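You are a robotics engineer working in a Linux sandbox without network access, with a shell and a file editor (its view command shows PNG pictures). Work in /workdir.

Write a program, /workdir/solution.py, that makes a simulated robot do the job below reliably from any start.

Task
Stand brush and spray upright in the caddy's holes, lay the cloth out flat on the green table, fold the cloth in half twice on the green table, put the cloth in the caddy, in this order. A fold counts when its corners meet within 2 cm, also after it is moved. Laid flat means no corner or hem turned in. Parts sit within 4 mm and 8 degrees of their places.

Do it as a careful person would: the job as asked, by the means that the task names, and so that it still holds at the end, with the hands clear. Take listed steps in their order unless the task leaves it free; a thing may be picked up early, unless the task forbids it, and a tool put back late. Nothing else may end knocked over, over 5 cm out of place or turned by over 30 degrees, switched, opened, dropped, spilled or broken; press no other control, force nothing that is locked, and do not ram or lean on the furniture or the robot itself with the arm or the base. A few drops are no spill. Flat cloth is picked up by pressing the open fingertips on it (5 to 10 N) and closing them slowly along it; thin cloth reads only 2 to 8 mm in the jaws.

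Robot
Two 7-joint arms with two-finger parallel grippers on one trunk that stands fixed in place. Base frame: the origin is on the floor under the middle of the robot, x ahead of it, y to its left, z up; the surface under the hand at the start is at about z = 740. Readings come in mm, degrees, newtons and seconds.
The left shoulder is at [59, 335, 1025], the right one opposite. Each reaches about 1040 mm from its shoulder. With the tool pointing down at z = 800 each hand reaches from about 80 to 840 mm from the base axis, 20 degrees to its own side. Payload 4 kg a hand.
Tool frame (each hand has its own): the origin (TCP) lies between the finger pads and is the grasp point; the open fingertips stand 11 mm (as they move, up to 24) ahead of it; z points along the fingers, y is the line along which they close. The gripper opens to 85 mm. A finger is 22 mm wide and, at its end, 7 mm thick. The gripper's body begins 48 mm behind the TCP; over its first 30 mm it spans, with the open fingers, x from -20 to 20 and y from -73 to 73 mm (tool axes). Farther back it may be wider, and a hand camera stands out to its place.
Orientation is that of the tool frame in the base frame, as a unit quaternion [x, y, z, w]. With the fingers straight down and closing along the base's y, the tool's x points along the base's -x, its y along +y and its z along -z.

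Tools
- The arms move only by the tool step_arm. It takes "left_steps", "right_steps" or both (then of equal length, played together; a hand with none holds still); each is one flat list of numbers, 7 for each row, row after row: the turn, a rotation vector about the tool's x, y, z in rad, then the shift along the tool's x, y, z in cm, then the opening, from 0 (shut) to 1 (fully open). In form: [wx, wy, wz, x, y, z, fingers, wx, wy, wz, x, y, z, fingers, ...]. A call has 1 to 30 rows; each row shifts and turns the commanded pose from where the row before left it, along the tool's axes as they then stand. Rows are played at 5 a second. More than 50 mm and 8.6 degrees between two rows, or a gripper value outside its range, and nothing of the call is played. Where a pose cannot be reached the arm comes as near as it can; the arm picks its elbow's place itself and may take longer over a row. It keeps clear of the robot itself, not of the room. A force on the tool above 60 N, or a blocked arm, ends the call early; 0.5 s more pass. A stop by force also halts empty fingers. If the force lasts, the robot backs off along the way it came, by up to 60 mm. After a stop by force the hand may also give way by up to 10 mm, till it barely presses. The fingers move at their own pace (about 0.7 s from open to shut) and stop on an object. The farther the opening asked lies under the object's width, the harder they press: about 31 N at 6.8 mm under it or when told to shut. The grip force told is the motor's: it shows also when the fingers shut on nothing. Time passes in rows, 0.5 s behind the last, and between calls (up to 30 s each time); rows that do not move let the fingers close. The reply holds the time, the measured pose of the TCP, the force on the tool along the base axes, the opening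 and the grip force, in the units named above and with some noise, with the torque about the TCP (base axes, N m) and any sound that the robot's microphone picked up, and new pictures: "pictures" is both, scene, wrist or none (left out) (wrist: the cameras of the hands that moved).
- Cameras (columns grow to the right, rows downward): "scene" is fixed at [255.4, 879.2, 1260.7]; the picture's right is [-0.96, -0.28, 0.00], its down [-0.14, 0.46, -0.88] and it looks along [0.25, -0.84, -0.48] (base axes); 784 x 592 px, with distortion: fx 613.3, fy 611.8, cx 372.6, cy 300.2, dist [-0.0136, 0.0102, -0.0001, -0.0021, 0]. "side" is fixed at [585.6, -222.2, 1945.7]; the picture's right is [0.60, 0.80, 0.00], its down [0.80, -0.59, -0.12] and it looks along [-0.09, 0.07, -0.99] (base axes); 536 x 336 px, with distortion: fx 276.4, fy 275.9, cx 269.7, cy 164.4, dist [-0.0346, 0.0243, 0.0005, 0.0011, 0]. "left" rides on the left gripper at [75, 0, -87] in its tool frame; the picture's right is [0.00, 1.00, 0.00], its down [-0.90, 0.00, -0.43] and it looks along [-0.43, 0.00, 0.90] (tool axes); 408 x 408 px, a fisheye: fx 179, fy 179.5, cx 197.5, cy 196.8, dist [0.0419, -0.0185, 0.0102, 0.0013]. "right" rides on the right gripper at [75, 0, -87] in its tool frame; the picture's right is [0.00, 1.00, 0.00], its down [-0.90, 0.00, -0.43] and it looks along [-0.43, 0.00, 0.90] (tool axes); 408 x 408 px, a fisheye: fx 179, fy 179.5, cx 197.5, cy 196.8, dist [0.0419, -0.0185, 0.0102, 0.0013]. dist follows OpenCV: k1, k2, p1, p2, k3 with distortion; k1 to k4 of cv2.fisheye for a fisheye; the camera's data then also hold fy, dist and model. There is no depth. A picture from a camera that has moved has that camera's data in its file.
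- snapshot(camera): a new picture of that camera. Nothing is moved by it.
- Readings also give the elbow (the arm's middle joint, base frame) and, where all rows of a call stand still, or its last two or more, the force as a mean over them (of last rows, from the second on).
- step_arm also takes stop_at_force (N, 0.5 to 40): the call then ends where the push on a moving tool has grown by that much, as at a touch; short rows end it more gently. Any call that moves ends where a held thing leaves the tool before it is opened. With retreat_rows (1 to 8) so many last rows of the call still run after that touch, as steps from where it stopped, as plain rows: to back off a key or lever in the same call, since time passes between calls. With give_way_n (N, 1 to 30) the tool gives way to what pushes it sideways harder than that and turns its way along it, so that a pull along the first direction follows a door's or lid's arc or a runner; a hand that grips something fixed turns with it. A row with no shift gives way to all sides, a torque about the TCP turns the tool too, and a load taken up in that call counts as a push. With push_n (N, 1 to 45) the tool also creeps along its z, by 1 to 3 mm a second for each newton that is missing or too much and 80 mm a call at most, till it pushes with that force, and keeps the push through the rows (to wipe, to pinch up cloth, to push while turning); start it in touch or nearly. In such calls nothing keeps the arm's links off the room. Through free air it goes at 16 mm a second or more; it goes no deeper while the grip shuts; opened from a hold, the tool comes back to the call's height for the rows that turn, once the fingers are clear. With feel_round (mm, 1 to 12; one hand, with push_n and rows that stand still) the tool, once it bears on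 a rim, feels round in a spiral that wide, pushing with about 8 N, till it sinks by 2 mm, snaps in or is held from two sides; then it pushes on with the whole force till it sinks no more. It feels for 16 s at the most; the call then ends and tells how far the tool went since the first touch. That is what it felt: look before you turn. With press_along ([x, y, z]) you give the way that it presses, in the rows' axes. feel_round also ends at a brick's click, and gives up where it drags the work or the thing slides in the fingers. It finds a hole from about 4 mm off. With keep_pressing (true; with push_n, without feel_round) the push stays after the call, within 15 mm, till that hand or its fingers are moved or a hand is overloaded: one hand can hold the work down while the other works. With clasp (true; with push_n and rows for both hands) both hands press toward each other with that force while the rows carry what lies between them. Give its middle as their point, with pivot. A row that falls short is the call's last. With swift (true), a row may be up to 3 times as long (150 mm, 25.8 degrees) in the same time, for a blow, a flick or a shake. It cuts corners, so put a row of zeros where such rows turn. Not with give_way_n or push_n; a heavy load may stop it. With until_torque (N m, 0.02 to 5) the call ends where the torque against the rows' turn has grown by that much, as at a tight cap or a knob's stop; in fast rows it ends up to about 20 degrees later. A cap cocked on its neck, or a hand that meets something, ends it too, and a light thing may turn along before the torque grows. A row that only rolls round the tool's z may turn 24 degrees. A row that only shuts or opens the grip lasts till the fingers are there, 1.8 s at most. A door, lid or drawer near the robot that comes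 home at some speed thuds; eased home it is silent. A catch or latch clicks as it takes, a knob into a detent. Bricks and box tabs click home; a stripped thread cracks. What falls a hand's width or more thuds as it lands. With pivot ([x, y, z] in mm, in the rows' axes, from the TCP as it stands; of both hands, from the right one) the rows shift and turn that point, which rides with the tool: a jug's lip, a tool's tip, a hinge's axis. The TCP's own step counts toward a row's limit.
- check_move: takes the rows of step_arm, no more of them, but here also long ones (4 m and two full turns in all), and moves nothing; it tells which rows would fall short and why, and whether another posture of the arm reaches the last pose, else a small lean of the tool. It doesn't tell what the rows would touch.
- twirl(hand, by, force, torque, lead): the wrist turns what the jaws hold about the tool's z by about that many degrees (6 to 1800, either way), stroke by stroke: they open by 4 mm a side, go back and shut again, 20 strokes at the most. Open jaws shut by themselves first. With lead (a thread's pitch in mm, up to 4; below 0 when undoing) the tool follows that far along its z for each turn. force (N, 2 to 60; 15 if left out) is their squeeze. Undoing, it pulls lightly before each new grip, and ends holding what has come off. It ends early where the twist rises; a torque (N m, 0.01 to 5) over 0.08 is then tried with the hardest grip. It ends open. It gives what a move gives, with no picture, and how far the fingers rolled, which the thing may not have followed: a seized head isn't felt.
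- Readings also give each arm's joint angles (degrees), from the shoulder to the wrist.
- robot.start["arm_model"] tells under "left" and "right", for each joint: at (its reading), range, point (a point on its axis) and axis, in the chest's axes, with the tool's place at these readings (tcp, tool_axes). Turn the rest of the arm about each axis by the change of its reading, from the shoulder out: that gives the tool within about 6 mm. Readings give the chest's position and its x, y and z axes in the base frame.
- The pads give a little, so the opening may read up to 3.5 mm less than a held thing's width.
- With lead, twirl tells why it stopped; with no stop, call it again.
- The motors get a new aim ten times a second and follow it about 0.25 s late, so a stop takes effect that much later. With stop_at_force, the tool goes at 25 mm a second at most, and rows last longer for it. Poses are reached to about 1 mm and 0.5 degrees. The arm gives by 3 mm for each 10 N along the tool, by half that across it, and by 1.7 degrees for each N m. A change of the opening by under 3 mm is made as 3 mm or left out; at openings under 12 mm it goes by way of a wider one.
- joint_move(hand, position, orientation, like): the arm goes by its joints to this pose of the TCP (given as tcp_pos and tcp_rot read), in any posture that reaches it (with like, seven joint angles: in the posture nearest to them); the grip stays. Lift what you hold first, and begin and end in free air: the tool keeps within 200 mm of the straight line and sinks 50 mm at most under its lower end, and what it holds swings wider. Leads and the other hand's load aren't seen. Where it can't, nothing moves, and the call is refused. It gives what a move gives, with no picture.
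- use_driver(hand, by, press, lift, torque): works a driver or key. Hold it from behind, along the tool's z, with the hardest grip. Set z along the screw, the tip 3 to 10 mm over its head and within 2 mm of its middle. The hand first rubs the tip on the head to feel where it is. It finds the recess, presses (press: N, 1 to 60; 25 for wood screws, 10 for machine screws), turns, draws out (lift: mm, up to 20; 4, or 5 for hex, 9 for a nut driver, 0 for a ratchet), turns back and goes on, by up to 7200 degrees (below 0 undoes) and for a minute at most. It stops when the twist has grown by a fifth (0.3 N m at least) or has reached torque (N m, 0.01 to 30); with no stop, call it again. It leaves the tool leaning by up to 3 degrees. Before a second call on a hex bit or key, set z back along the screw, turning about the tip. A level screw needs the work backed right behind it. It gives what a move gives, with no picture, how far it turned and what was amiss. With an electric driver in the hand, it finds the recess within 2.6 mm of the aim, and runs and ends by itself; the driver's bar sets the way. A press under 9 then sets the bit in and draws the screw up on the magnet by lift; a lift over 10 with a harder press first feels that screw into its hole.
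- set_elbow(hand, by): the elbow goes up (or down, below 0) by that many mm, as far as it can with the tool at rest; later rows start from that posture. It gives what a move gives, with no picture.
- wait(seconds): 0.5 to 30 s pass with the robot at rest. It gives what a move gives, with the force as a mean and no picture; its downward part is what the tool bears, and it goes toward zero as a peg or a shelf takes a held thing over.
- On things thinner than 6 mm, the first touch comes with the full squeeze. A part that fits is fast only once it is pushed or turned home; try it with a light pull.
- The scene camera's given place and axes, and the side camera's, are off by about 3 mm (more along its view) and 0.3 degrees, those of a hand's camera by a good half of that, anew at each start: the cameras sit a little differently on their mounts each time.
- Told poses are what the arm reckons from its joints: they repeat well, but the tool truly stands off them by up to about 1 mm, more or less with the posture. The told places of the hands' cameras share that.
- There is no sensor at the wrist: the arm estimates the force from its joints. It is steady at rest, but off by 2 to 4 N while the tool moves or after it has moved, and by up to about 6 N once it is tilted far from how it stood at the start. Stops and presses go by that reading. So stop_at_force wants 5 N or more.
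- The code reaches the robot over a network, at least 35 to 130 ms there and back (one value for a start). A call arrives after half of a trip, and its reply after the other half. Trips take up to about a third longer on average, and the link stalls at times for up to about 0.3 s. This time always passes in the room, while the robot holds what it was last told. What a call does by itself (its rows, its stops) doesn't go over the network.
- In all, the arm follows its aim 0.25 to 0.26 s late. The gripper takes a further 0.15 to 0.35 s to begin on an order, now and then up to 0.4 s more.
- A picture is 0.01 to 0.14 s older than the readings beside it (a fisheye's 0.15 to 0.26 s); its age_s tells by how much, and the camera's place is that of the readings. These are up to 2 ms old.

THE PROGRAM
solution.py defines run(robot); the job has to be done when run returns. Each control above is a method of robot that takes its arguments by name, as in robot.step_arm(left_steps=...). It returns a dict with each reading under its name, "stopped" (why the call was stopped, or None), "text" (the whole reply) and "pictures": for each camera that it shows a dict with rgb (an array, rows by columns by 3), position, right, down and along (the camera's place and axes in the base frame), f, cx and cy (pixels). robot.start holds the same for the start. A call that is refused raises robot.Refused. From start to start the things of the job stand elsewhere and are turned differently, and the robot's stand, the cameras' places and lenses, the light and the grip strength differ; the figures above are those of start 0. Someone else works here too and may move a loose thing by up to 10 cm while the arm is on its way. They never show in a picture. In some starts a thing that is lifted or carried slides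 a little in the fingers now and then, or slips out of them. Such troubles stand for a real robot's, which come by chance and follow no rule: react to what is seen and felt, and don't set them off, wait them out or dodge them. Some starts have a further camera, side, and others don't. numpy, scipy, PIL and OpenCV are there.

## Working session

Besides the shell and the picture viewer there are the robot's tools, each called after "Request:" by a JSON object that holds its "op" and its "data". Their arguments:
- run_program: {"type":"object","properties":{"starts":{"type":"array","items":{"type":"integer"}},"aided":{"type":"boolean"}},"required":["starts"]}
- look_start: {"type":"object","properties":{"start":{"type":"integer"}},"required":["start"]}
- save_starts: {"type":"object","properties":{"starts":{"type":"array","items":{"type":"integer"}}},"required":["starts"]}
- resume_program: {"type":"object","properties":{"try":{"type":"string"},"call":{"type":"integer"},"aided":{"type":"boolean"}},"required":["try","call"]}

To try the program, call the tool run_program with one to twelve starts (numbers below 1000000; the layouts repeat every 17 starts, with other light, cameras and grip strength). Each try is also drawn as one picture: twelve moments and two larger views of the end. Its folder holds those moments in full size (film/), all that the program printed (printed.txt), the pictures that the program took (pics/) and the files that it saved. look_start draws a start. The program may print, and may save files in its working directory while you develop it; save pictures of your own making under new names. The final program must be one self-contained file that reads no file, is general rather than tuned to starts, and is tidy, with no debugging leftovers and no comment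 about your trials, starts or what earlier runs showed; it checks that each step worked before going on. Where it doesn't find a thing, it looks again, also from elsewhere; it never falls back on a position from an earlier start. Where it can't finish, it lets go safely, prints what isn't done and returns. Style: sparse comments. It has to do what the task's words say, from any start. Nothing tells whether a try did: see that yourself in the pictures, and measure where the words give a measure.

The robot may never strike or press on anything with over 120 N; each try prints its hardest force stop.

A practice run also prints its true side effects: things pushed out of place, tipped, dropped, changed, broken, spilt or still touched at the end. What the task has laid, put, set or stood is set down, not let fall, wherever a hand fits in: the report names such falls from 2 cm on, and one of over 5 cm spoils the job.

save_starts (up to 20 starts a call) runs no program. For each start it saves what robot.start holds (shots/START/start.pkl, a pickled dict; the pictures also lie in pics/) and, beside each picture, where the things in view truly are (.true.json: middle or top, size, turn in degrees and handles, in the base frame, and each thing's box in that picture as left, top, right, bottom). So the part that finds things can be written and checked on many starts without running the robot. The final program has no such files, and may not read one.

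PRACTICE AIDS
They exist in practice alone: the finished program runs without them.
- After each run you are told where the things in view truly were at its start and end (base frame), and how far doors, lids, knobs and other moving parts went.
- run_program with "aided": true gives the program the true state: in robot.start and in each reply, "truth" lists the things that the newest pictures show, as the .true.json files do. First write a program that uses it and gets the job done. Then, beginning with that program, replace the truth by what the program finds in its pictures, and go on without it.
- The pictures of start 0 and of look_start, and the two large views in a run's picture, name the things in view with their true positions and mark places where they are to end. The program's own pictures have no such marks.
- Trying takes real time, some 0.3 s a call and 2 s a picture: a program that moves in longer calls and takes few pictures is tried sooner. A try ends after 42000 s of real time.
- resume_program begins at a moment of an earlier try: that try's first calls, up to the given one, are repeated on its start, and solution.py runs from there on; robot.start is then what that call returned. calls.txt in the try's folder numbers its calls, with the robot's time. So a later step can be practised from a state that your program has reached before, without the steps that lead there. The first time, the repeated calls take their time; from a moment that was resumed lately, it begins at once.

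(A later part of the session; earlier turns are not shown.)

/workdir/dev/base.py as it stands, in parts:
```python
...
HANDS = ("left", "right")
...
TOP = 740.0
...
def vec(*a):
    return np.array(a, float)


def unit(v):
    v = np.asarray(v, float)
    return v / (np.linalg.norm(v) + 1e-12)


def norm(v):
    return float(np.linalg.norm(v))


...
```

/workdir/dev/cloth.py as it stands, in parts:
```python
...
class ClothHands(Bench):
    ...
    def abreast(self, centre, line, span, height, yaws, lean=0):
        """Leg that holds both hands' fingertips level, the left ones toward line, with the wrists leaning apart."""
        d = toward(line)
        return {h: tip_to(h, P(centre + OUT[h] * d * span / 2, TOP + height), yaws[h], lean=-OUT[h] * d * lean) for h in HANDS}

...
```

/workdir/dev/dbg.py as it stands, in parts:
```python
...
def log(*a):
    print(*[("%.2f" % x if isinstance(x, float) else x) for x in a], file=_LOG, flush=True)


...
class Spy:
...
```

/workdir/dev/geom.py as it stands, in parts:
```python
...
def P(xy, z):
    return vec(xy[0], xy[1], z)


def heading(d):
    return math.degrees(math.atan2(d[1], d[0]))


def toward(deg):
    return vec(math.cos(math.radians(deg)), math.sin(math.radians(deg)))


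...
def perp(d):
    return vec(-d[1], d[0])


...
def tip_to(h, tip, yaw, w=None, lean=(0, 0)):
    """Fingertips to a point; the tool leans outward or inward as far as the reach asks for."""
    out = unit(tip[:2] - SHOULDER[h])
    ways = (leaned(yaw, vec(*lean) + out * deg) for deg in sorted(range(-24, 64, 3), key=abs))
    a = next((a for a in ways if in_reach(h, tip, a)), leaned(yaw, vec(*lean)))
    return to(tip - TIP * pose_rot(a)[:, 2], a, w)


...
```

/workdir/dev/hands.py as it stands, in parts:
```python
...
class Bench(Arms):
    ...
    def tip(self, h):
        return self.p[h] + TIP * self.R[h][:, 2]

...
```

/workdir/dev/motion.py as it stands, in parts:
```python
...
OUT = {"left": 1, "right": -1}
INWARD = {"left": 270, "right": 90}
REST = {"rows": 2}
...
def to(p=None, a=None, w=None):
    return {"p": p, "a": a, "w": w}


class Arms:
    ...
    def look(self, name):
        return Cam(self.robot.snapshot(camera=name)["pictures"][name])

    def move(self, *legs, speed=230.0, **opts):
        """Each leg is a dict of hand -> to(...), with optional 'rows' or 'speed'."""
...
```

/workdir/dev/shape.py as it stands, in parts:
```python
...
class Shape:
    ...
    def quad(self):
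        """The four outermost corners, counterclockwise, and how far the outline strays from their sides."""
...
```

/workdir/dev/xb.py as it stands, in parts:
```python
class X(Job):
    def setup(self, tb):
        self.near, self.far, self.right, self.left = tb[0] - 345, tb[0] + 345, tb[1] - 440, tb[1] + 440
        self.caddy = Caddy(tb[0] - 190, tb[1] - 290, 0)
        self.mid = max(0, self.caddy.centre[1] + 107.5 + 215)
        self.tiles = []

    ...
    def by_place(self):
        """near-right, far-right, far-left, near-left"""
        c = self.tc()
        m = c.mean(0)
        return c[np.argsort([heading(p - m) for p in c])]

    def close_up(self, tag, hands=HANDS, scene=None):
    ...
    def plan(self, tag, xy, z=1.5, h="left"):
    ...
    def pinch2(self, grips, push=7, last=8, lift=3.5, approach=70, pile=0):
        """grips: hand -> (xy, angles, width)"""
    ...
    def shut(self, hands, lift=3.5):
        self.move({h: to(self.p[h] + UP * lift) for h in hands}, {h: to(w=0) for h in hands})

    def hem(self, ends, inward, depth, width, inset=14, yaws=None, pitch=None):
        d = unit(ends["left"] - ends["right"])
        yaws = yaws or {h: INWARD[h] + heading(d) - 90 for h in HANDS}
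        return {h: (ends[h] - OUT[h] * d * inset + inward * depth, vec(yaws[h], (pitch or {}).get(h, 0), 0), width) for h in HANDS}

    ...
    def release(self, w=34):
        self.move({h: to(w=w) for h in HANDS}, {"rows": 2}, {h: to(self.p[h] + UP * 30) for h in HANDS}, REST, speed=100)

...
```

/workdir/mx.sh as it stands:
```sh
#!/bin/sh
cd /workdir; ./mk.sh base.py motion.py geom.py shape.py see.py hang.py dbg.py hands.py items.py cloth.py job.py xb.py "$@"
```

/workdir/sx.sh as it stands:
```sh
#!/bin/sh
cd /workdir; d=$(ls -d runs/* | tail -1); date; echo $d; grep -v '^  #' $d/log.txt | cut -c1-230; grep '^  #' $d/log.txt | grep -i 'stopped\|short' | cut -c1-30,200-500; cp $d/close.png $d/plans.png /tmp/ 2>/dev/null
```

View /tmp/m.png

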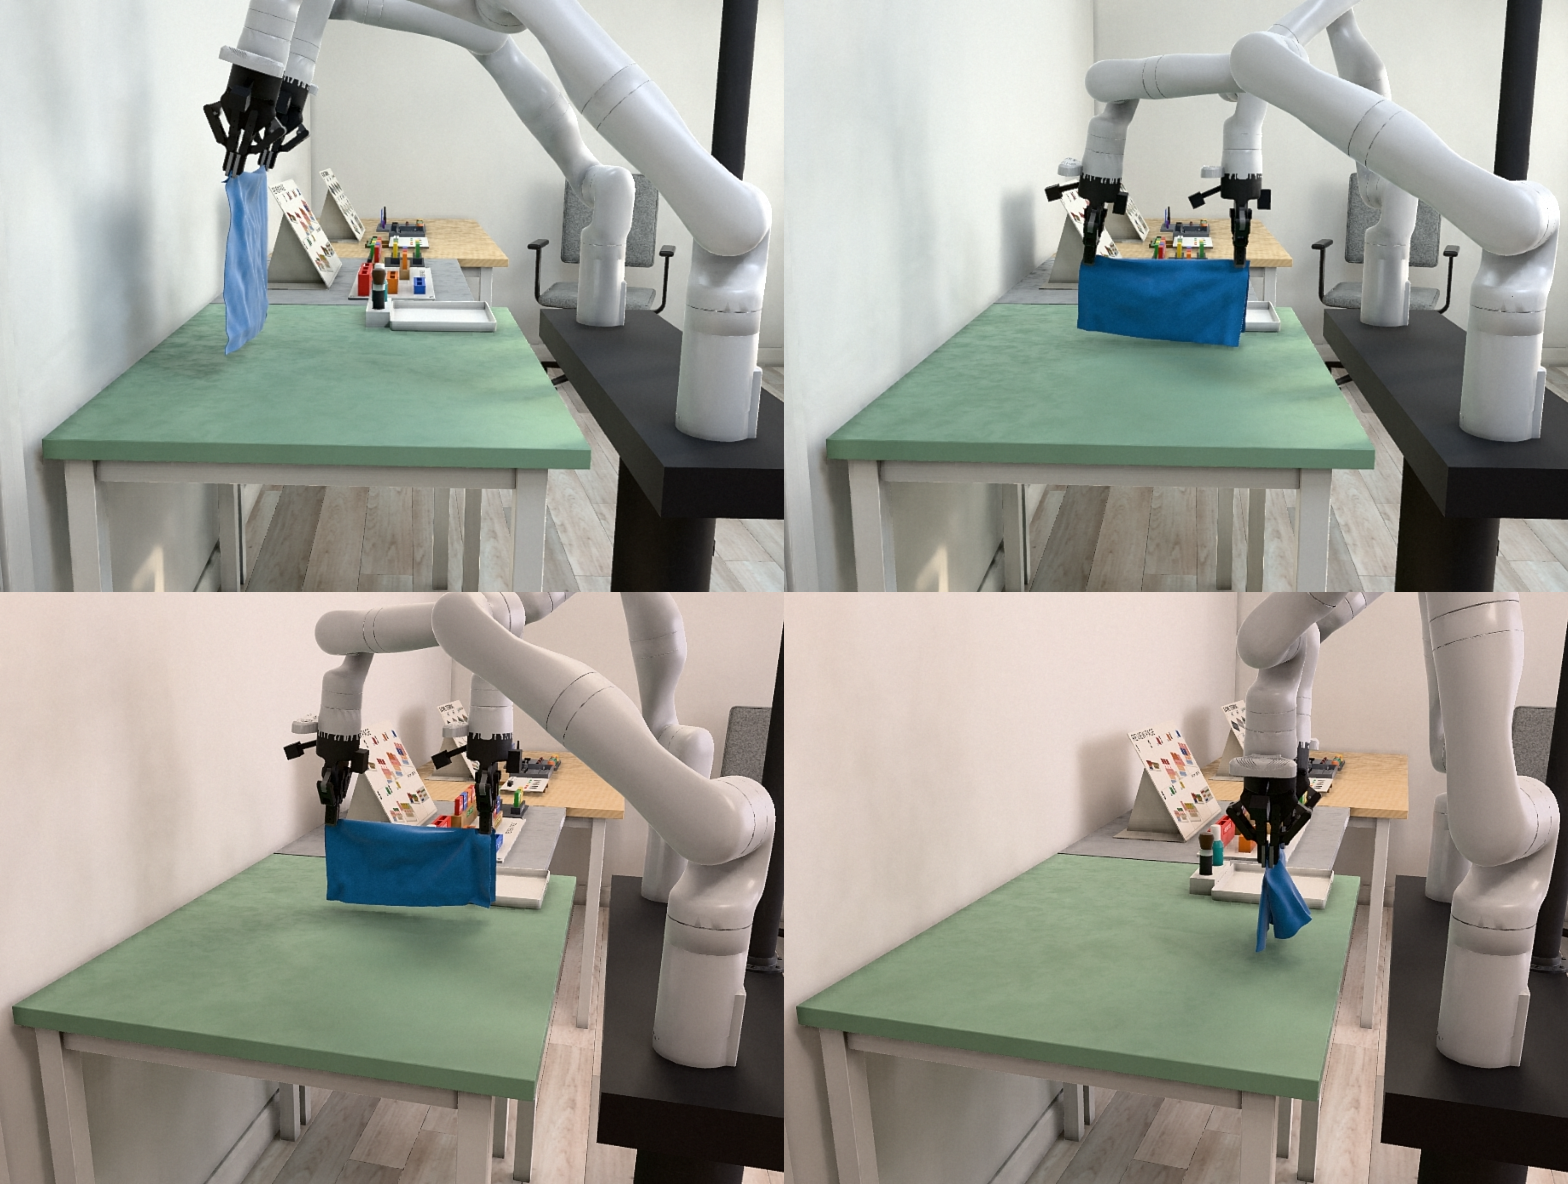

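```bash
cd /workdir/dev; cat > x4.py <<'E'


def run(robot):
    robot = Spy(robot)
    j = X(robot)
    j.setup((585, -40))
    j.look("left")
    nr, fr, fl, nl = j.by_place()[:, :2]
    g = j.hem({"left": (nl + fl) / 2, "right": (nr + fr) / 2}, vec(1, 0), 0, 40, inset=12)
    j.pinch2(g, last=10)
    j.shut(HANDS)
    span = norm(j.tip("left") - j.tip("right"))
    pose = lambda x, z: j.abreast(vec(x, 0), 90, span, z, INWARD)
    j.move(pose(560, 170), pose(j.near - 30, 170), pose(j.near - 30, 100), REST)
    j.close_up("comb", scene=vec(260, 0, 780))
    j.move(pose(j.near + 50, 95), speed=130)
    j.close_up("on", scene=vec(280, 0, 780))
    j.move(pose(j.near + 220, 25), pose(j.near + 270, 6), speed=130)
    j.release()
    j.close_up("free", scene=vec(450, 0, 750))
    s = j.plan("fold1", (440, 0), 3)

    q = s.quad()[0]
    nr, fr, fl, nl = q[np.argsort([heading(p - s.centre) for p in q])]
    ends = {"left": (fl + fr) / 2, "right": (nl + nr) / 2}
    d = unit(ends["left"] - ends["right"])
    yaws = {"left": 180 + heading(d), "right": 360 + heading(d)}
    g = j.hem(ends, perp(d), 0, 64, inset=14, yaws=yaws, pitch={"left": -8, "right": -8})
    log("grips", g)
    j.pinch2(g, last=12, pile=3)
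    j.close_up("closed", scene=vec(450, 0, 780))
    j.shut(HANDS)
    span, c = norm(j.tip("left") - j.tip("right")), (j.tip("left") + j.tip("right"))[:2] / 2
    pose = lambda y, z: j.abreast(vec(c[0], y), heading(d), span, z, yaws, 8)
    j.move(pose(0, 160), pose(140, 150), REST, speed=130)
    j.close_up("hung", scene=vec(450, 140, 820))
    j.move(pose(80, 118), pose(-60, 30), pose(-110, 9), speed=130)
    j.release()
    j.close_up("free2", scene=vec(450, -50, 750))
    s = j.plan("fold2", (440, -40), 6)
E
../mx.sh x4.py
```

```text
ok
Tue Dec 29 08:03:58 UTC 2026
```

Request:
{"op": "resume_program", "data": {"try": "016_start24", "call": 96, "aided": true}}

```text
start 24: the program ran to its end; ended at 255 s after 37 calls; force stops 0; side effects: none; picture: runs/020_start24/film.png
truly, at the start (base frame, mm): dusting brush middle [720.0, -318.0, 797.0], turned 94.0 degrees; screen spray middle [683.0, -422.0, 796.0], turned 70.0 degrees; cloth middle [488.0, 274.0, 758.0], its own corners [[577.0, 211.0, 741.0], [493.0, 225.0, 741.0], [390.0, 318.0, 741.0], [562.0, 260.0, 741.0]], 18% lying open; green table top [585.0, -40.0, 740.0], turned -90.0 degrees; caddy top [395.0, -330.0, 744.0], turned -90.0 degrees; caddy middle [420.0, -330.0, 757.0], turned -90.0 degrees
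truly, at the end (base frame, mm): dusting brush middle [527.0, -289.0, 801.0], turned 94.0 degrees; screen spray middle [528.0, -369.0, 800.0], turned 70.0 degrees; cloth middle [441.0, -61.0, 745.0], its own corners [[365.0, 23.0, 741.0], [375.0, 20.0, 741.0], [366.0, -3.0, 742.0], [365.0, 14.0, 745.0]], 26% lying open; green table top [585.0, -40.0, 740.0], turned -90.0 degrees; caddy top [395.0, -330.0, 744.0], turned -90.0 degrees; caddy middle [420.0, -330.0, 757.0], turned -90.0 degrees
```

```bash
/workdir/sx.sh
```

```text
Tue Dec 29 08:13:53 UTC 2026
runs/020_start24
-- comb t 216.80 open 0.09 top 851.00 [[222, 161, 697], [226, -156, 693], [220, -158, 698], [217, 157, 696]] l: w2.5 rel[  12.9   15.2 -142.5] r: w2.5 rel[  10.6  -13.8 -139.7]
-- on t 218.30 open 0.25 top 847.00 [[227, 159, 706], [229, -159, 706], [221, -160, 713], [221, 155, 709]] l: w2.5 rel[ -68.8    9.3 -125.1] r: w2.5 rel[ -70.   -15.1 -122.1]
-- free t 223.90 open 0.50 top 751.00 [[370, 160, 741], [366, -158, 741], [370, -159, 746], [369, 156, 743]] l: w34.4 rel[-141.    15.8  -36.6] r: w34.4 rel[-139.4  -14.1  -30.1]
-- PLAN fold1 t 227.90 open 0.50 top 751.00 [[370, 160, 741], [366, -158, 741], [370, -159, 746], [369, 156, 743]]
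   stage? area 0.509 stray 4.9 skew 1.6 whole True [153.5 154.8 315.7 317.2] gaps [  5.   6. 314. 315. 318. 319.] open 0.50
grips {'left': (array([511. ,   1.3]), array([179.2,  -8. ,   0. ]), 64), 'right': (array([384.9,   3.2]), array([359.2,  -8. ,   0. ]), 64)}
-- closed t 241.00 open 0.43 top 769.00 [[369, 134, 741], [364, -130, 741], [368, -130, 747], [369, 129, 744]] l: w10.5 rel[-143.4  129.8    1.2] r: w10.8 rel[-16.1 124.8   0.1]
-- hung t 246.50 open 0.06 top 914.00 [[367, 154, 754], [369, 140, 753], [370, 134, 759], [361, 158, 770]] l: w3.7 rel[-140.    -5.6 -129.3] r: w4.7 rel[ -23.6   17.2 -118.4]
-- free2 t 252.20 open 0.26 top 765.00 [[365, 23, 741], [375, 20, 741], [366, -3, 742], [365, 14, 745]] l: w34.4 rel[-144.9  108.3  -37.5] r: w33.5 rel[-19.5 106.8 -37.7]
-- PLAN fold2 t 255.40 open 0.26 top 765.00 [[365, 23, 741], [375, 20, 741], [366, -3, 742], [365, 14, 745]]
   stage? area 0.262 stray 2.8 skew 2.6 whole True [152.3 156.6 159.2 163.9] gaps [10. 10. 12. 17. 25. 26.] open 0.26
```

View /tmp/close.png

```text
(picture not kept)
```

View /tmp/plans.png

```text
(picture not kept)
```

```bash
cd /workdir/dev; cat >> xb.py <<'E'

    def abreast2(self, x, span, height, yaws, apart=0, roll=0, y=None, line=90):
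        d = toward(line)
        c = vec(x, self.mid if y is None else y)
        return {h: tip_to(h, P(c + OUT[h] * d * span / 2, TOP + height), yaws[h], lean=-OUT[h] * d * apart + perp(d) * roll) for h in HANDS}

    def withdraw(self, hands, w=26):
        self.move({h: to(w=w) for h in hands}, {"rows": 2}, {h: to(self.p[h] - self.R[h][:, 2] * 50) for h in hands}, REST, speed=100)

    def quad4(self, s):
        q = s.quad()[0]
        return q[np.argsort([heading(p - s.centre) for p in q])]
E
cat > x5.py <<'E'


def run(robot):
    robot = Spy(robot)
    j = X(robot)
    j.setup((585, -40))
    j.look("left")
    nr, fr, fl, nl = j.by_place()[:, :2]
    g = j.hem({"left": (nl + fl) / 2, "right": (nr + fr) / 2}, vec(1, 0), 2, 40, inset=12)
    j.pinch2(g, last=10)
    j.shut(HANDS)
    span = norm(j.tip("left") - j.tip("right"))
    pose = lambda x, z, roll=0: j.abreast2(x, span, z, INWARD, 0, roll)
    n = j.near
    j.move(pose(560, 170), pose(n - 30, 170), pose(n - 30, 100), {"rows": 1}, {**pose(n + 60, 85, 10), "speed": 130}, {**pose(n + 150, 45, 25), "speed": 130}, {**pose(n + 240, 12, 30), "speed": 130})
    j.withdraw(HANDS)
    s = j.plan("fold1", (420, 0), 3)

    nr, fr, fl, nl = j.quad4(s)
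    ends = {"left": (fl + fr) / 2, "right": (nl + nr) / 2}
    d = unit(ends["left"] - ends["right"])
    yaws = {h: 180 + heading(d) for h in HANDS}
    g = j.hem(ends, perp(d), 0, 64, inset=16, yaws=yaws, pitch={"left": -12, "right": 12})
    j.pinch2(g, last=12, pile=3)
    j.shut(HANDS)
    span, c = norm(j.tip("left") - j.tip("right")), (j.tip("left") + j.tip("right"))[:2] / 2
    pose = lambda x, z, roll=0, line=90: j.abreast2(x, span, z, {h: 180 + line for h in HANDS}, 12, roll, line=line)
    j.move(pose(c[0], 160, 0, heading(d)), pose(c[0] - 40, 160, 0, 30), pose(c[0] - 80, 160, 0, 60), pose(n - 30, 160), pose(n - 30, 88), REST, speed=180)
    j.close_up("comb2", scene=vec(260, 0, 780))
    j.move(pose(n + 55, 75, 15), pose(n + 120, 42, 38), pose(n + 175, 18, 45), REST, speed=120)
    j.close_up("low2", scene=vec(400, 0, 780))
    j.withdraw(HANDS)
    j.close_up("free2", scene=vec(400, 0, 780))
    s = j.plan("fold2", (400, 0), 6)

    nr, fr, fl, nl = j.quad4(s)
    d = unit(fl - fr)
    h = "right"
    j.pinch2({h: ((fl + fr) / 2 + perp(d) * 22, vec(heading(d), 0, 0), 64)}, last=16, pile=8)
    j.close_up("closed", [h])
    j.shut([h])
    cd = j.caddy
    at = lambda ahead, z: {h: tip_to(h, P(cd.at(ahead, 0), TOP + z), 90)}
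    j.move({h: to(j.p[h] + vec(-20, 0, 150))}, at(-140, 150), REST, speed=150)
    j.close_up("hung", [h], scene=P(cd.centre, 800))
    j.move(at(-135, 108), at(-70, 90), at(10, 35), at(42, 16), REST, speed=110)
    j.close_up("in", [h], scene=P(cd.centre, 780))
    j.withdraw([h], 36)
    j.close_up("out", [h])
    j.plan("stowed", cd.centre, 10, "right")
E
../mx.sh x5.py
```

```text
ok
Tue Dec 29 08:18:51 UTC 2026
```

Request:
{"op": "resume_program", "data": {"try": "016_start24", "call": 96, "aided": true}}

```text
start 24: the program ran to its end; ended at 283 s after 39 calls; force stops 0; side effects: none; picture: runs/021_start24/film.png
truly, at the start (base frame, mm): dusting brush middle [720.0, -318.0, 797.0], turned 94.0 degrees; screen spray middle [683.0, -422.0, 796.0], turned 70.0 degrees; cloth middle [488.0, 274.0, 758.0], its own corners [[577.0, 211.0, 741.0], [493.0, 225.0, 741.0], [390.0, 318.0, 741.0], [562.0, 260.0, 741.0]], 18% lying open; green table top [585.0, -40.0, 740.0], turned -90.0 degrees; caddy top [395.0, -330.0, 744.0], turned -90.0 degrees; caddy middle [420.0, -330.0, 757.0], turned -90.0 degrees
truly, at the end (base frame, mm): dusting brush middle [527.0, -289.0, 801.0], turned 94.0 degrees; screen spray middle [528.0, -369.0, 800.0], turned 70.0 degrees; cloth middle [392.0, -329.0, 753.0], its own corners [[311.0, -395.0, 747.0], [312.0, -394.0, 745.0], [359.0, -288.0, 745.0], [324.0, -401.0, 748.0]], 23% lying open; green table top [585.0, -40.0, 740.0], turned -90.0 degrees; caddy top [395.0, -330.0, 744.0], turned -90.0 degrees; caddy middle [420.0, -330.0, 757.0], turned -90.0 degrees
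```

```bash
/workdir/sx.sh
```

```text
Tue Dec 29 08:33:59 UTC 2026
runs/021_start24
-- PLAN fold1 t 225.20 open 0.51 top 751.00 [[335, 158, 741], [335, -160, 741], [340, -160, 747], [337, 155, 744]]
   stage? area 0.509 stray 3.3 skew 0.9 whole True [155.  155.4 315.  316.8] gaps [  5.   8. 315. 315. 318. 318.] open 0.51
-- comb2 t 241.90 open 0.07 top 852.00 [[199, -79, 692], [213, -79, 691], [224, -75, 698], [196, -77, 706]] l: w3.7 rel[ -14.  -136.3 -121.2] r: w4.7 rel[ -14.7  -17.3 -121.3]
-- low2 t 245.30 open 0.24 top 778.00 [[286, -84, 745], [286, -81, 743], [294, -82, 742], [299, -84, 747]] l: w3.7 rel[-116.  -144.8  -11. ] r: w4.3 rel[-116.7  -25.2  -12.1]
-- free2 t 248.00 open 0.26 top 761.00 [[285, -84, 745], [286, -81, 743], [294, -82, 742], [298, -84, 747]] l: w26.4 rel[-152.2 -153.7  -45.4] r: w26.4 rel[-151.8  -16.   -46.7]
-- PLAN fold2 t 252.20 open 0.26 top 761.00 [[285, -84, 745], [286, -81, 743], [294, -82, 742], [298, -84, 747]]
   stage? area 0.255 stray 4.0 skew 3.5 whole True [154.2 156.2 158.7 161.4] gaps [ 4.  7.  8. 10. 13. 13.] open 0.26
-- closed t 262.10 open 0.23 top 768.00 [[310, -81, 745], [310, -78, 743], [319, -79, 742], [322, -82, 747]] r: w13.9 rel[-102.7  -83.1    3.9]
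-- hung t 272.70 open 0.10 top 915.00 [[251, -395, 761], [268, -398, 762], [310, -351, 745], [242, -396, 777]] r: w4.7 rel[ -12.   -65.6 -111.2]
-- in t 276.40 open 0.22 top 783.00 [[313, -395, 746], [313, -394, 745], [359, -288, 745], [328, -399, 748]] r: w4.7 rel[-78.3  42.  -10.9]
-- out t 279.30 open 0.23 top 780.00 [[311, -395, 747], [312, -394, 745], [359, -288, 745], [324, -401, 748]] r: w35.6 rel[-77.8  42.1 -61.2]
-- PLAN stowed t 282.90 open 0.23 top 780.00 [[311, -395, 747], [312, -394, 745], [359, -288, 745], [324, -401, 748]]
   stage? area 0.241 stray 18.6 skew 8.1 whole True [145.2 145.8 156.8 158.9] gaps [  2.  14.  14. 116. 117. 118.] open 0.23
```

View /tmp/close.png

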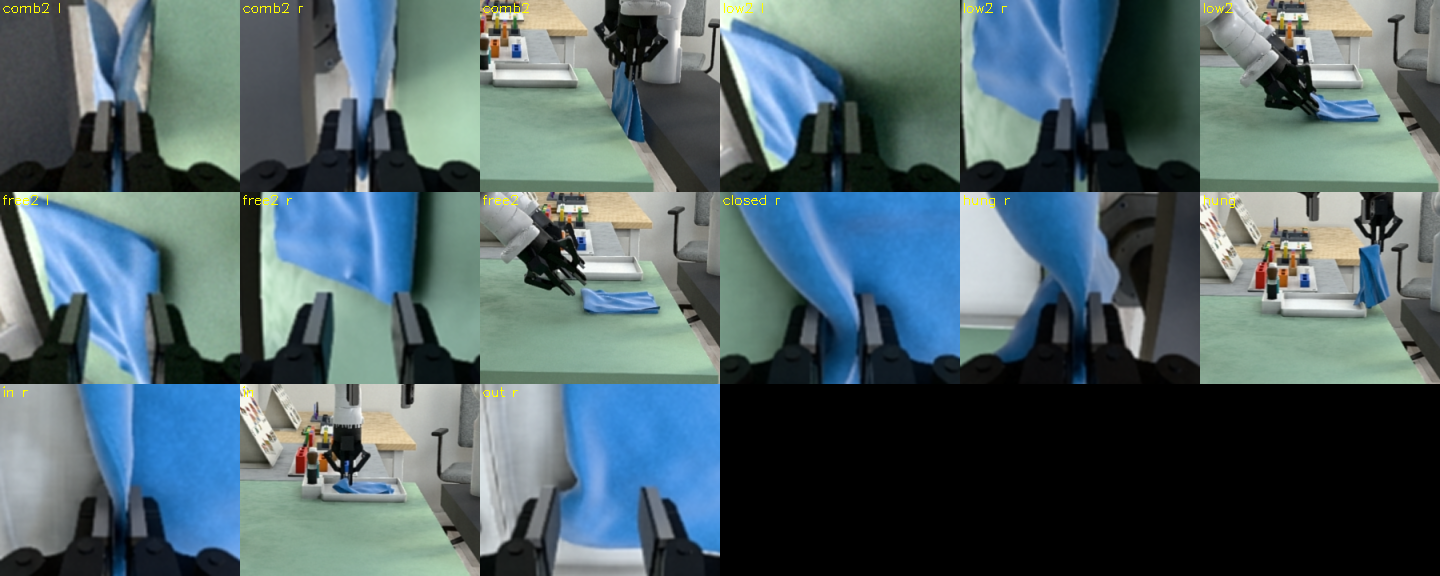

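View /tmp/plans.png

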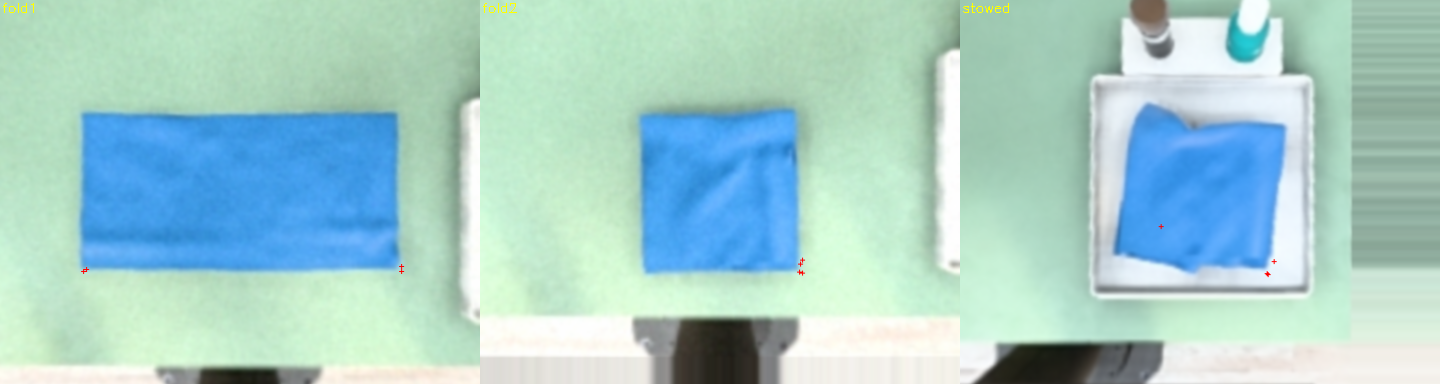

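```bash
cd /workdir; grep -il 'left the\|slip\|leaves\|lost' runs/01[2-6]*/log.txt | head -30; grep -ih 'left the\|slip\|leaves\|lost' runs/016*/log.txt | sed 's/|[^|]*j\[[^]]*\]//g' | cut -c1-220 | head -40; cat runs/016_start24/printed.txt | tail -5; cat dev/items.py
```

```text
runs/012_start16/log.txt
runs/016_start24/log.txt
runs/016_start25/log.txt
runs/016_start26/log.txt
runs/016_start27/log.txt
runs/016_start28/log.txt
runs/016_start29/log.txt
runs/016_start30/log.txt
runs/016_start31/log.txt
runs/016_start32/log.txt
runs/016_start33/log.txt
runs/016_start34/log.txt
runs/016_start35/log.txt
   slip [ 0. -2.] 0.82 ([530.0, -236.0, 846.0], 0)
   slip [ 0.8 -1.5] 0.74 ([528.0, -433.0, 843.0], 1)
   slip [ 0.  -1.5] 0.82 ([476.0, -237.0, 845.0], 0)
   slip [-0.8 -1.5] 0.68 ([477.0, -430.0, 845.0], 1)
   slip [ 0.8 -1. ] 0.92 ([480.0, -237.0, 845.0], 1)
   slip [ 0. -1.] 0.63 ([479.0, -433.0, 844.0], 0)
  #83 t=202.0 {'push_n': 7}   stopped in row 6 (left hand): the held thing left the tool; the commanded pose is now the measured one
   slip [ 0.  -2.5] 0.86 ([479.0, -235.0, 846.0], 0)
   slip [-1.5 -2.5] 0.71 ([478.0, -428.0, 844.0], 0)
   slip [ 0.  -2.5] 0.94 ([578.0, -286.0, 846.0], 0)
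   slip [ 3.8 -3.5] 0.78 ([579.0, -476.0, 839.0], 0)
  #61 t=134.2    stopped in row 4 (left hand): the held thing left the tool; the commanded pose is now the measured one
   slip [-2.2 -7. ] 0.85 ([478.0, -236.0, 846.0], 1)
   slip [-1.5 -2. ] 0.72 ([479.0, -430.0, 843.0], 0)
   slip [ 0. -4.] 0.93 ([528.0, -286.0, 847.0], 0)
   slip [-3. -4.] 0.83 ([526.0, -473.0, 845.0], 1)
   slip [ 3. -1.] 0.81 ([478.0, -283.0, 843.0], 0)
  #27 t=47.4   stopped in row 5 (right hand): the held thing left the tool; the commanded pose is now the measured one
   slip [ 0. -2.] 0.76 ([478.0, -476.0, 843.0], 0)
   slip [-0.8 -4.5] 0.90 ([481.0, -183.0, 846.0], 1)
   slip [-2.2 -3. ] 0.73 ([481.0, -377.0, 844.0], 0)
   slip [ 7.5 -1.5] 0.88 ([528.0, -283.0, 838.0], 0)
   slip [-3.  -0.5] 0.68 ([529.0, -481.0, 845.0], 0)
   slip [ 1.5 -4. ] 0.92 ([477.0, -237.0, 846.0], 1)
   slip [-2.2 -1. ] 0.73 ([479.0, -434.0, 842.0], 0)
   slip [-1.5 -5. ] 0.88 ([528.0, -186.0, 846.0], 0)
  #28 t=47.2   stopped in row 4 (right hand): the held thing left the tool; the commanded pose is now the measured one
   slip [-1.5 -3.5] 0.71 ([527.0, -377.0, 843.0], 0)


# ---------------------------------------------------------------- brush and spray

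CARRY = 48.0


def gap_to_line(p, a, b):
    return norm(a + (b - a) * np.clip((p - a) @ (b - a) / (norm(b - a) ** 2 + 1e-9), 0, 1) - p)


class ItemWork(Bench):
    def locate(self, item):
        for turn in range(4):
            x = item.find(self.sights, self.on_table) if self.sights else None
            if x is not None:
                return x
            self.look_around(turn)
        raise Trouble(f"the {item.name} is not to be seen")

    def neighbours(self, item):
        return [x[:2] for k, x in self.places.items() if k is not item]

    def setting_yaw(self, h, item):
        yaw = self.caddy.yaw + 90 * self.side[item]
        return pick_yaw(h, self.caddy.hole(self.side[item]), yaw, 360)

    def stance(self, h, item, xy):
        """Yaw and lean for taking an upright thing from above, clear of its neighbour."""
        def worth(a):
            d = toward(a[0])
            room = min([max(abs((n - xy) @ d) - 20 - a[1], abs((n - xy) @ perp(d)) - 65) for n in self.neighbours(item)] + [45])
            return room - a[1] - abs(a[0] - self.setting_yaw(h, item)) / 20
        ways = [vec(yaw, lean, 0) for yaw in range(0, 360, 10) for lean in range(0, 41, 8) if yaw_margin(h, xy, yaw) > 25
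                and all(in_reach(h, P(xy, TOP + z), (yaw, lean, 0)) for z in (50, 145))]
        if not ways:
            raise Trouble(f"the {item.name} is out of reach")
        return max(ways, key=worth)

    def close_look(self, h, item, x, pose):
        """Hover over a thing till it is seen where it was expected; pose gives the hand's angles for a place."""
        for _ in range(4):
            a = pose(x)
            self.move(*self.rise([h], 170), {h: to(P(x, TOP + 170), a, 85)}, REST)
            self.sights = [Sight(self.look(h))]
            seen = item.find(self.sights, self.on_table)
            log("   hover", item.name, x, "->", seen, "true", true_item(self.robot, item))  #D
            if seen is None or len(seen) != len(x):
                return None
            x, moved = seen, norm(seen[:2] - x[:2])
            if moved < 15:
                return x

    def take(self, h, item, xy):
        """Grip an upright thing; gives where its foot is in the tool's frame, as the camera sees it."""
        xy = self.close_look(h, item, xy, lambda xy: self.stance(h, item, xy))
        if xy is None:
            return None
        a, wide = self.a[h].round(), 2 * item.radius + 28
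        self.move({h: to(P(xy, TOP + 150), a, wide)})
        stopped = self.move({h: to(P(xy, TOP + item.grip), a)}, stop_at_force=9)["stopped"]
        sight = Sight(self.look(h), gripping=True)
        seen = item.foot_seen(sight.cam, P(xy, TOP))[:2]
        log("   at grip", xy, "->", seen, share_seen([sight], item.solids(P(seen, TOP))), "true", true_item(self.robot, item))  #D
        if not stopped and norm(seen - xy) < 7 and share_seen([sight], item.solids(P(seen, TOP))) > 0.5:
            self.move({h: to(w=2 * item.radius + 4)}, {h: to(w=2 * item.radius - 9), "rows": 2})
            if self.grips(h, item):
                sight = Sight(self.look(h), gripping=True)
                seen = item.foot_seen(sight.cam, P(self.p[h], TOP))
                log("   gripped", self.p[h], "->", seen, "true", true_item(self.robot, item))  #D
                self.seating = item.slip_seen(sight, seen, self.R[h][:, 1])[0]
                return self.R[h].T @ (seen - self.p[h])
        self.move({h: to(w=wide)}, {"rows": 2}, *self.rise([h], 170))

    def grips(self, h, item):
        return self.w[h] < 2 * item.radius and -5 < self.width(h) - 2 * item.radius < 10

    def carry(self, h, item, xy, a):
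        """Take the held thing to a place, low over the table and round its neighbour."""
        here, z = self.p[h][:2], TOP + CARRY + item.grip
        routes = [[xy]] + [[n + toward(k) * 100, xy] for n in self.neighbours(item) for k in range(0, 360, 20)]

        def cost(route):
            legs = list(zip([here] + route, route))
            room = min([gap_to_line(n, *leg) for n in self.neighbours(item) for leg in legs] + [66])
            return sum(norm(q - p) for p, q in legs) - 20 * room + 500 * (not self.on_table(route[0], 20))
        route = min(routes, key=cost)
        turns = [self.a[h] + (a - self.a[h]) * (k + 1) / len(route) for k in range(len(route))]
        self.move({h: to(P(here, z))}, *[{h: to(P(p, z), turn)} for p, turn in zip(route, turns)], REST, speed=150)
        return self.grips(h, item)

    def has_slipped(self, h, item, foot, sight):
        seating, share = item.slip_seen(sight, self.p[h] + self.R[h] @ foot, self.R[h][:, 1])
        log("   slip", seating - self.seating, share, true_item(self.robot, item))  #D
        return share < 0.45 or (np.abs(seating - self.seating) > (11, 9)).any()

    def sight_hole(self, h, item, foot):
        """Carry the thing beside its hole and find the hole from straight above."""
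        lean, side = round(self.a[h][1]), self.side[item]
        for _ in range(4):
            hole, yaw = self.caddy.hole(side), self.setting_yaw(h, item)
            if not self.carry(h, item, hole + toward(yaw) * 56, vec(yaw, lean, 0)):
                return None
            sight = Sight(self.look(h), gripping=True)
            if self.has_slipped(h, item, foot, sight):
                return None
            if not self.find_caddy([sight]):
                self.find_caddy([Sight(self.look(name)) for name in (other(h), "scene")])
            elif norm(self.caddy.hole(side) - hole) < 12:
                xy, _, clearness = find_hole(sight.cam, self.caddy.hole(side), item.bore + np.arange(-0.75, 0.8, 0.25))
                log("   hole", hole, "->", xy, float(_), clearness, "true", vec(*T(self.robot, "caddy")["centre"][:2]) + vec(107.5, 40 * self.side[item]), true_item(self.robot, item))  #D
                if clearness > 0.2:
                    return xy
        return None

    def seat(self, h, item, hole, foot):
        """Lower the thing into the hole; where it lands on the rim, lift it and try beside."""
        floor, d = TOP + Caddy.FLOOR, toward(self.a[h][0])

        def shift(xy, z):
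            return {h: to(P(xy, z) - self.R[h] @ foot)}

        def now():
            return self.p[h] + self.R[h] @ foot
        self.move(shift(hole, TOP + CARRY), REST, speed=120)
        beside = sorted(((1.5 * i, 1.7 * (j + i % 2 / 2)) for i in range(-3, 4) for j in range(-2, 2)),
                        key=lambda p: math.hypot(p[0], 1.3 * p[1]))
        aim = hole
        for ahead, left in beside[1:16]:
            self.move(shift(aim, floor - 3), stop_at_force=6)
            log("   seat height", now()[2] - floor, "at", now()[:2] - hole)  #D
            if now()[2] < floor + 22 or not self.grips(h, item):
                break
            self.move(shift(hole + d * ahead + perp(d) * left, now()[2] + 4))
            aim = now()
        return now()[2] < floor + 22 and self.grips(h, item)

    def set_down(self, h, item, foot, a):
        """Stand the held thing on a free part of the table and let it go."""
        def shift(z):
            return {h: to(P(spot, TOP + z) - pose_rot(a) @ foot, a)}
        spots = [vec(x, self.mid + y) for x in (640, 690) for y in (-60, -130, 10)]
        spot = max(spots, key=lambda p: min([norm(p - n) for n in self.neighbours(item)] + [150]))
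        self.move(*self.rise([h], 240), {other(h): to(vec(300, OUT[other(h)] * 420, TOP + 360))})
        self.move(shift(160), shift(55), speed=150)
        if self.grips(h, item):
            self.move(shift(-8), stop_at_force=6)
        clear = self.p[h] - self.R[h][:, 2] * 60
        self.move({h: to(w=85)}, {"rows": 3}, {h: to(clear)}, {h: to(P(clear, TOP + 230))}, speed=150)

    def stand_up(self, h, item, x):
        """Take a lying thing across its middle, turn it upright and stand it on the table."""
        def pose(x):
            return vec(pick_yaw(h, x[:2], x[2] + 180, 360), -20, 0)
        x = self.close_look(h, item, x, pose)
        if x is None:
            return
        a, (foot, axis) = pose(x), item.pose(x)
        tip = P(foot + axis * 62, TOP + 7)
        self.move({h: to(tip + UP * 30 - TIP * pose_rot(a)[:, 2], a, 2 * item.radius + 26)})
        self.move({h: to(tip - TIP * pose_rot(a)[:, 2], a)}, stop_at_force=9)
        self.move({h: to(w=2 * item.radius - 9)}, {"rows": 3})
        if self.grips(h, item):
            self.set_down(h, item, self.R[h].T @ (foot - self.p[h]), vec(205, 70, 0))

    def in_hole(self, item, sights):
        solids = item.solids(P(self.caddy.hole(self.side[item]), TOP + Caddy.FLOOR), sunk=Caddy.BLOCK - Caddy.FLOOR)
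        log("   in hole?", item.name, share_seen(sights, solids), true_item(self.robot, item))  #D
        return share_seen(sights, solids) > 0.28

    def stand_in_hole(self, item, h="right"):
        for _ in range(6):
            x = self.places[item] = self.locate(item)
            note(self, item.name)  #D
            if len(x) == 3:
                self.stand_up(h, item, x)
            else:
                foot = self.take(h, item, x)
                hole = None if foot is None else self.sight_hole(h, item, foot)
                if hole is not None and self.seat(h, item, hole, foot):
                    self.move({h: to(w=2 * item.radius + 16)}, {"rows": 2}, *self.rise([h], 180), {h: to(w=85)}, REST, speed=150)
                    sights = [Sight(self.look(h))]
                    self.find_caddy(sights)
                    if self.in_hole(item, sights):
                        self.places[item] = hole
                        return
                elif self.grips(h, item):
                    self.set_down(h, item, foot, self.a[h].copy())
            self.sights = []
        raise Trouble(f"the {item.name} does not stand in its hole")
```

```bash
cd /workdir; for f in runs/01[2-6]*/log.txt; do grep -H -B4 -A2 'left the tool' $f | sed 's/j\[[^]]*\]//g; s/runs.//; s/.log.txt//' | cut -c1-200; done | head -80; grep -l 'left the tool' runs/0*/log.txt runs/0*/printed.txt
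```

```text
012_start16-== 09 before call=35 t=182.8 real=614 true [[639, -92, 754], [362, -69, 747], [366, -64, 741], [639, -85, 741]] top 759.0 open 0.47
012_start16-  #36 t=219.5 {'push_n': 15} | r [504.5, -53.5, 739.4] F[0.2, 0.6, 15.0] w72.4 g13.1 
012_start16-  #37 t=225.3  | r [504.9, -53.6, 748.5] F[-2.3, -1.3, 18.8] w61.9 g16.9 
012_start16-== 10 W85p15l0 call=38 t=225.3 real=1408 true [[598, -112, 753], [416, -98, 750], [403, -88, 741], [600, -106, 741]] top 777.0 open 0.41
012_start16:  #39 t=226.7  | r [501.6, -54.9, 782.9] F[0.0, -0.3, 1.8] w3.6 g30.1  stopped in row 1 (right hand): the held thing left the tool; the commanded pose is now the measured one
012_start16-== 11 lifted call=40 t=226.7 real=1431 true [[600, -113, 755], [412, -100, 748], [399, -89, 741], [602, -108, 741]] top 788.0 open 0.42
012_start16-  #41 t=229.1  | r [504.7, -54.1, 793.2] F[0.8, 0.2, 0.4] w85.3 g0.0 
016_start26-== 08 relay call=80 t=193.8 real=1417 true [[412, 160, 741], [427, -141, 741], [719, -152, 746], [722, 158, 741]] top 751.0 open 0.98
016_start26-     area 1.064 whole True [[ 719.5 -151.6] a82 r[45, 301] b2.3 w0.60] [[720.3 158.5] a98 r[37, 309] b2.0 w0.40] [[414.3 159.6] a93 r[301, 309] b1.8 w0.93]
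016_start26-  #81 t=197.6  | l [691.6, 147.7, 873.2] F[0.0, 0.3, 2.8] w40.5 g0.0  | r [690.2, -132.7, 872.5] F[-0.8, 0.9, 1.4] w39.6 g0.0 
016_start26-  #82 t=199.0  | l [691.3, 146.6, 766.4] F[0.2, 0.4, 1.5] w40.5 g0.1  | r [690.1, -132.0, 767.2] F[-0.1, -0.4, 2.9] w39.6 g0.1 
016_start26:  #83 t=202.0 {'push_n': 7} | l [692.1, 146.0, 766.2] F[-0.8, 1.5, 4.2] w16.3 g0.0  | r [691.6, -132.0, 766.1] F[-0.1, 0.1, 2.5] w8.8 g0.1  stopped in row 6 (left hand): the held thing lef
016_start26-  #84 t=207.8  | l [692.1, 146.0, 769.2] F[0.0, 0.6, -0.5] w2.7 g9.7  | r [691.7, -131.9, 769.3] F[-1.5, 0.7, 2.4] w2.7 g11.1 
016_start26-   pinched 2.70 2.70
016_start28-   pinched 1.30
016_start28-  #59 t=130.9  | l [284.6, 117.9, 1068.6] F[-1.5, -1.4, 0.0] w1.3 g13.5  | r [285.5, -116.9, 1068.0] F[-0.5, -2.2, -0.9] w2.0 g39.3 
016_start28-  #60 t=132.8 {'stop_at_force': 5} | l [284.3, 134.3, 1068.7] F[-1.3, -2.0, 1.6] w0.8 g13.2  | r [285.1, -134.3, 1069.0] F[-0.9, 1.7, -0.5] w2.0 g39.5  stopped in row 5 (right hand): the f
016_start28-   hem span 264
016_start28:  #61 t=134.2  | l [380.7, 131.9, 1018.9] F[-2.8, 0.2, 0.0] w0.0 g1.8  | r [381.0, -131.9, 1019.6] F[-0.7, -0.9, -0.7] w2.0 g39.6  stopped in row 4 (left hand): the held thing left the too
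016_start28-  #62 t=136.1  | r [479.4, -90.3, 783.3] F[-1.4, -1.0, -0.3] w2.0 g39.5 
016_start28-  #63 t=138.5  | l [380.9, 132.4, 1089.6] F[-1.5, 0.2, 0.9] w30.0 g0.0  | r [479.8, -89.6, 854.0] F[-0.4, -0.3, -1.4] w30.0 g0.1 
016_start31-  #23 t=43.1 {'stop_at_force': 9} | r [629.9, -483.3, 807.1] F[0.0, -0.1, 2.1] w62.0 g0.0 
016_start31-   at grip [ 629.8 -483.7] -> [ 629.8 -481.4] 0.74 true ([629.0, -483.0, 796.0], 0)
016_start31-  #25 t=45.5  | r [629.9, -483.3, 807.3] F[0.1, 0.0, 2.0] w34.0 g26.7 
016_start31-   gripped [ 629.9 -483.3  807.3] -> [ 630.8 -481.6  740. ] true ([630.0, -483.0, 796.0], 0)
016_start31:  #27 t=47.4  | r [572.1, -480.9, 854.6] F[1.3, 0.9, 0.8] w23.2 g0.5  stopped in row 5 (right hand): the held thing left the tool; the commanded pose is now the measured one
016_start31-  #28 t=53.8  | l [499.7, 125.3, 1123.4] F[0.2, 0.4, -0.9] w85.2 g0.1  | r [529.1, -244.8, 1123.5] F[0.4, -1.1, 1.3] w85.2 g0.0 
016_start31-== 03 spray call=31 t=53.8 real=179 true [[446, 123, 741], [355, 143, 741], [292, 143, 749], [425, 87, 741]] top 794.0 open 0.21
016_start35-  #24 t=44.1 {'stop_at_force': 9} | r [537.6, -112.6, 806.0] F[-0.5, 0.5, 0.1] w62.0 g0.0 
016_start35-   at grip [ 537.4 -112.6] -> [ 538.1 -112.8] 0.67 true ([537.0, -112.0, 796.0], 0)
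016_start35-  #26 t=45.8  | r [537.7, -112.7, 806.3] F[-0.2, 0.5, 0.4] w34.0 g34.1 
016_start35-   gripped [ 537.7 -112.7  806.3] -> [ 538.6 -112.6  740. ] true ([538.0, -112.0, 796.0], 0)
016_start35:  #28 t=47.2  | r [567.9, -146.4, 855.8] F[0.2, -1.4, -0.4] w23.6 g0.1  stopped in row 4 (right hand): the held thing left the tool; the commanded pose is now the measured one
016_start35-  #29 t=53.5  | l [499.6, 124.6, 1121.9] F[0.0, 0.6, 0.5] w85.2 g0.1  | r [529.7, -245.5, 1122.8] F[0.9, -1.3, 0.5] w82.8 g0.0 
016_start35-== 03 spray call=32 t=53.5 real=167 true [[580, 186, 743], [504, 200, 741], [405, 323, 741], [544, 233, 783]] top 793.0 open 0.16
runs/005_start14/log.txt
runs/005_start4/log.txt
runs/005_start6/log.txt
runs/007_start10/log.txt
runs/007_start7/log.txt
runs/007_start8/log.txt
runs/012_start16/log.txt
runs/016_start26/log.txt
runs/016_start28/log.txt
runs/016_start31/log.txt
runs/016_start35/log.txt
runs/003_start1/printed.txt
```

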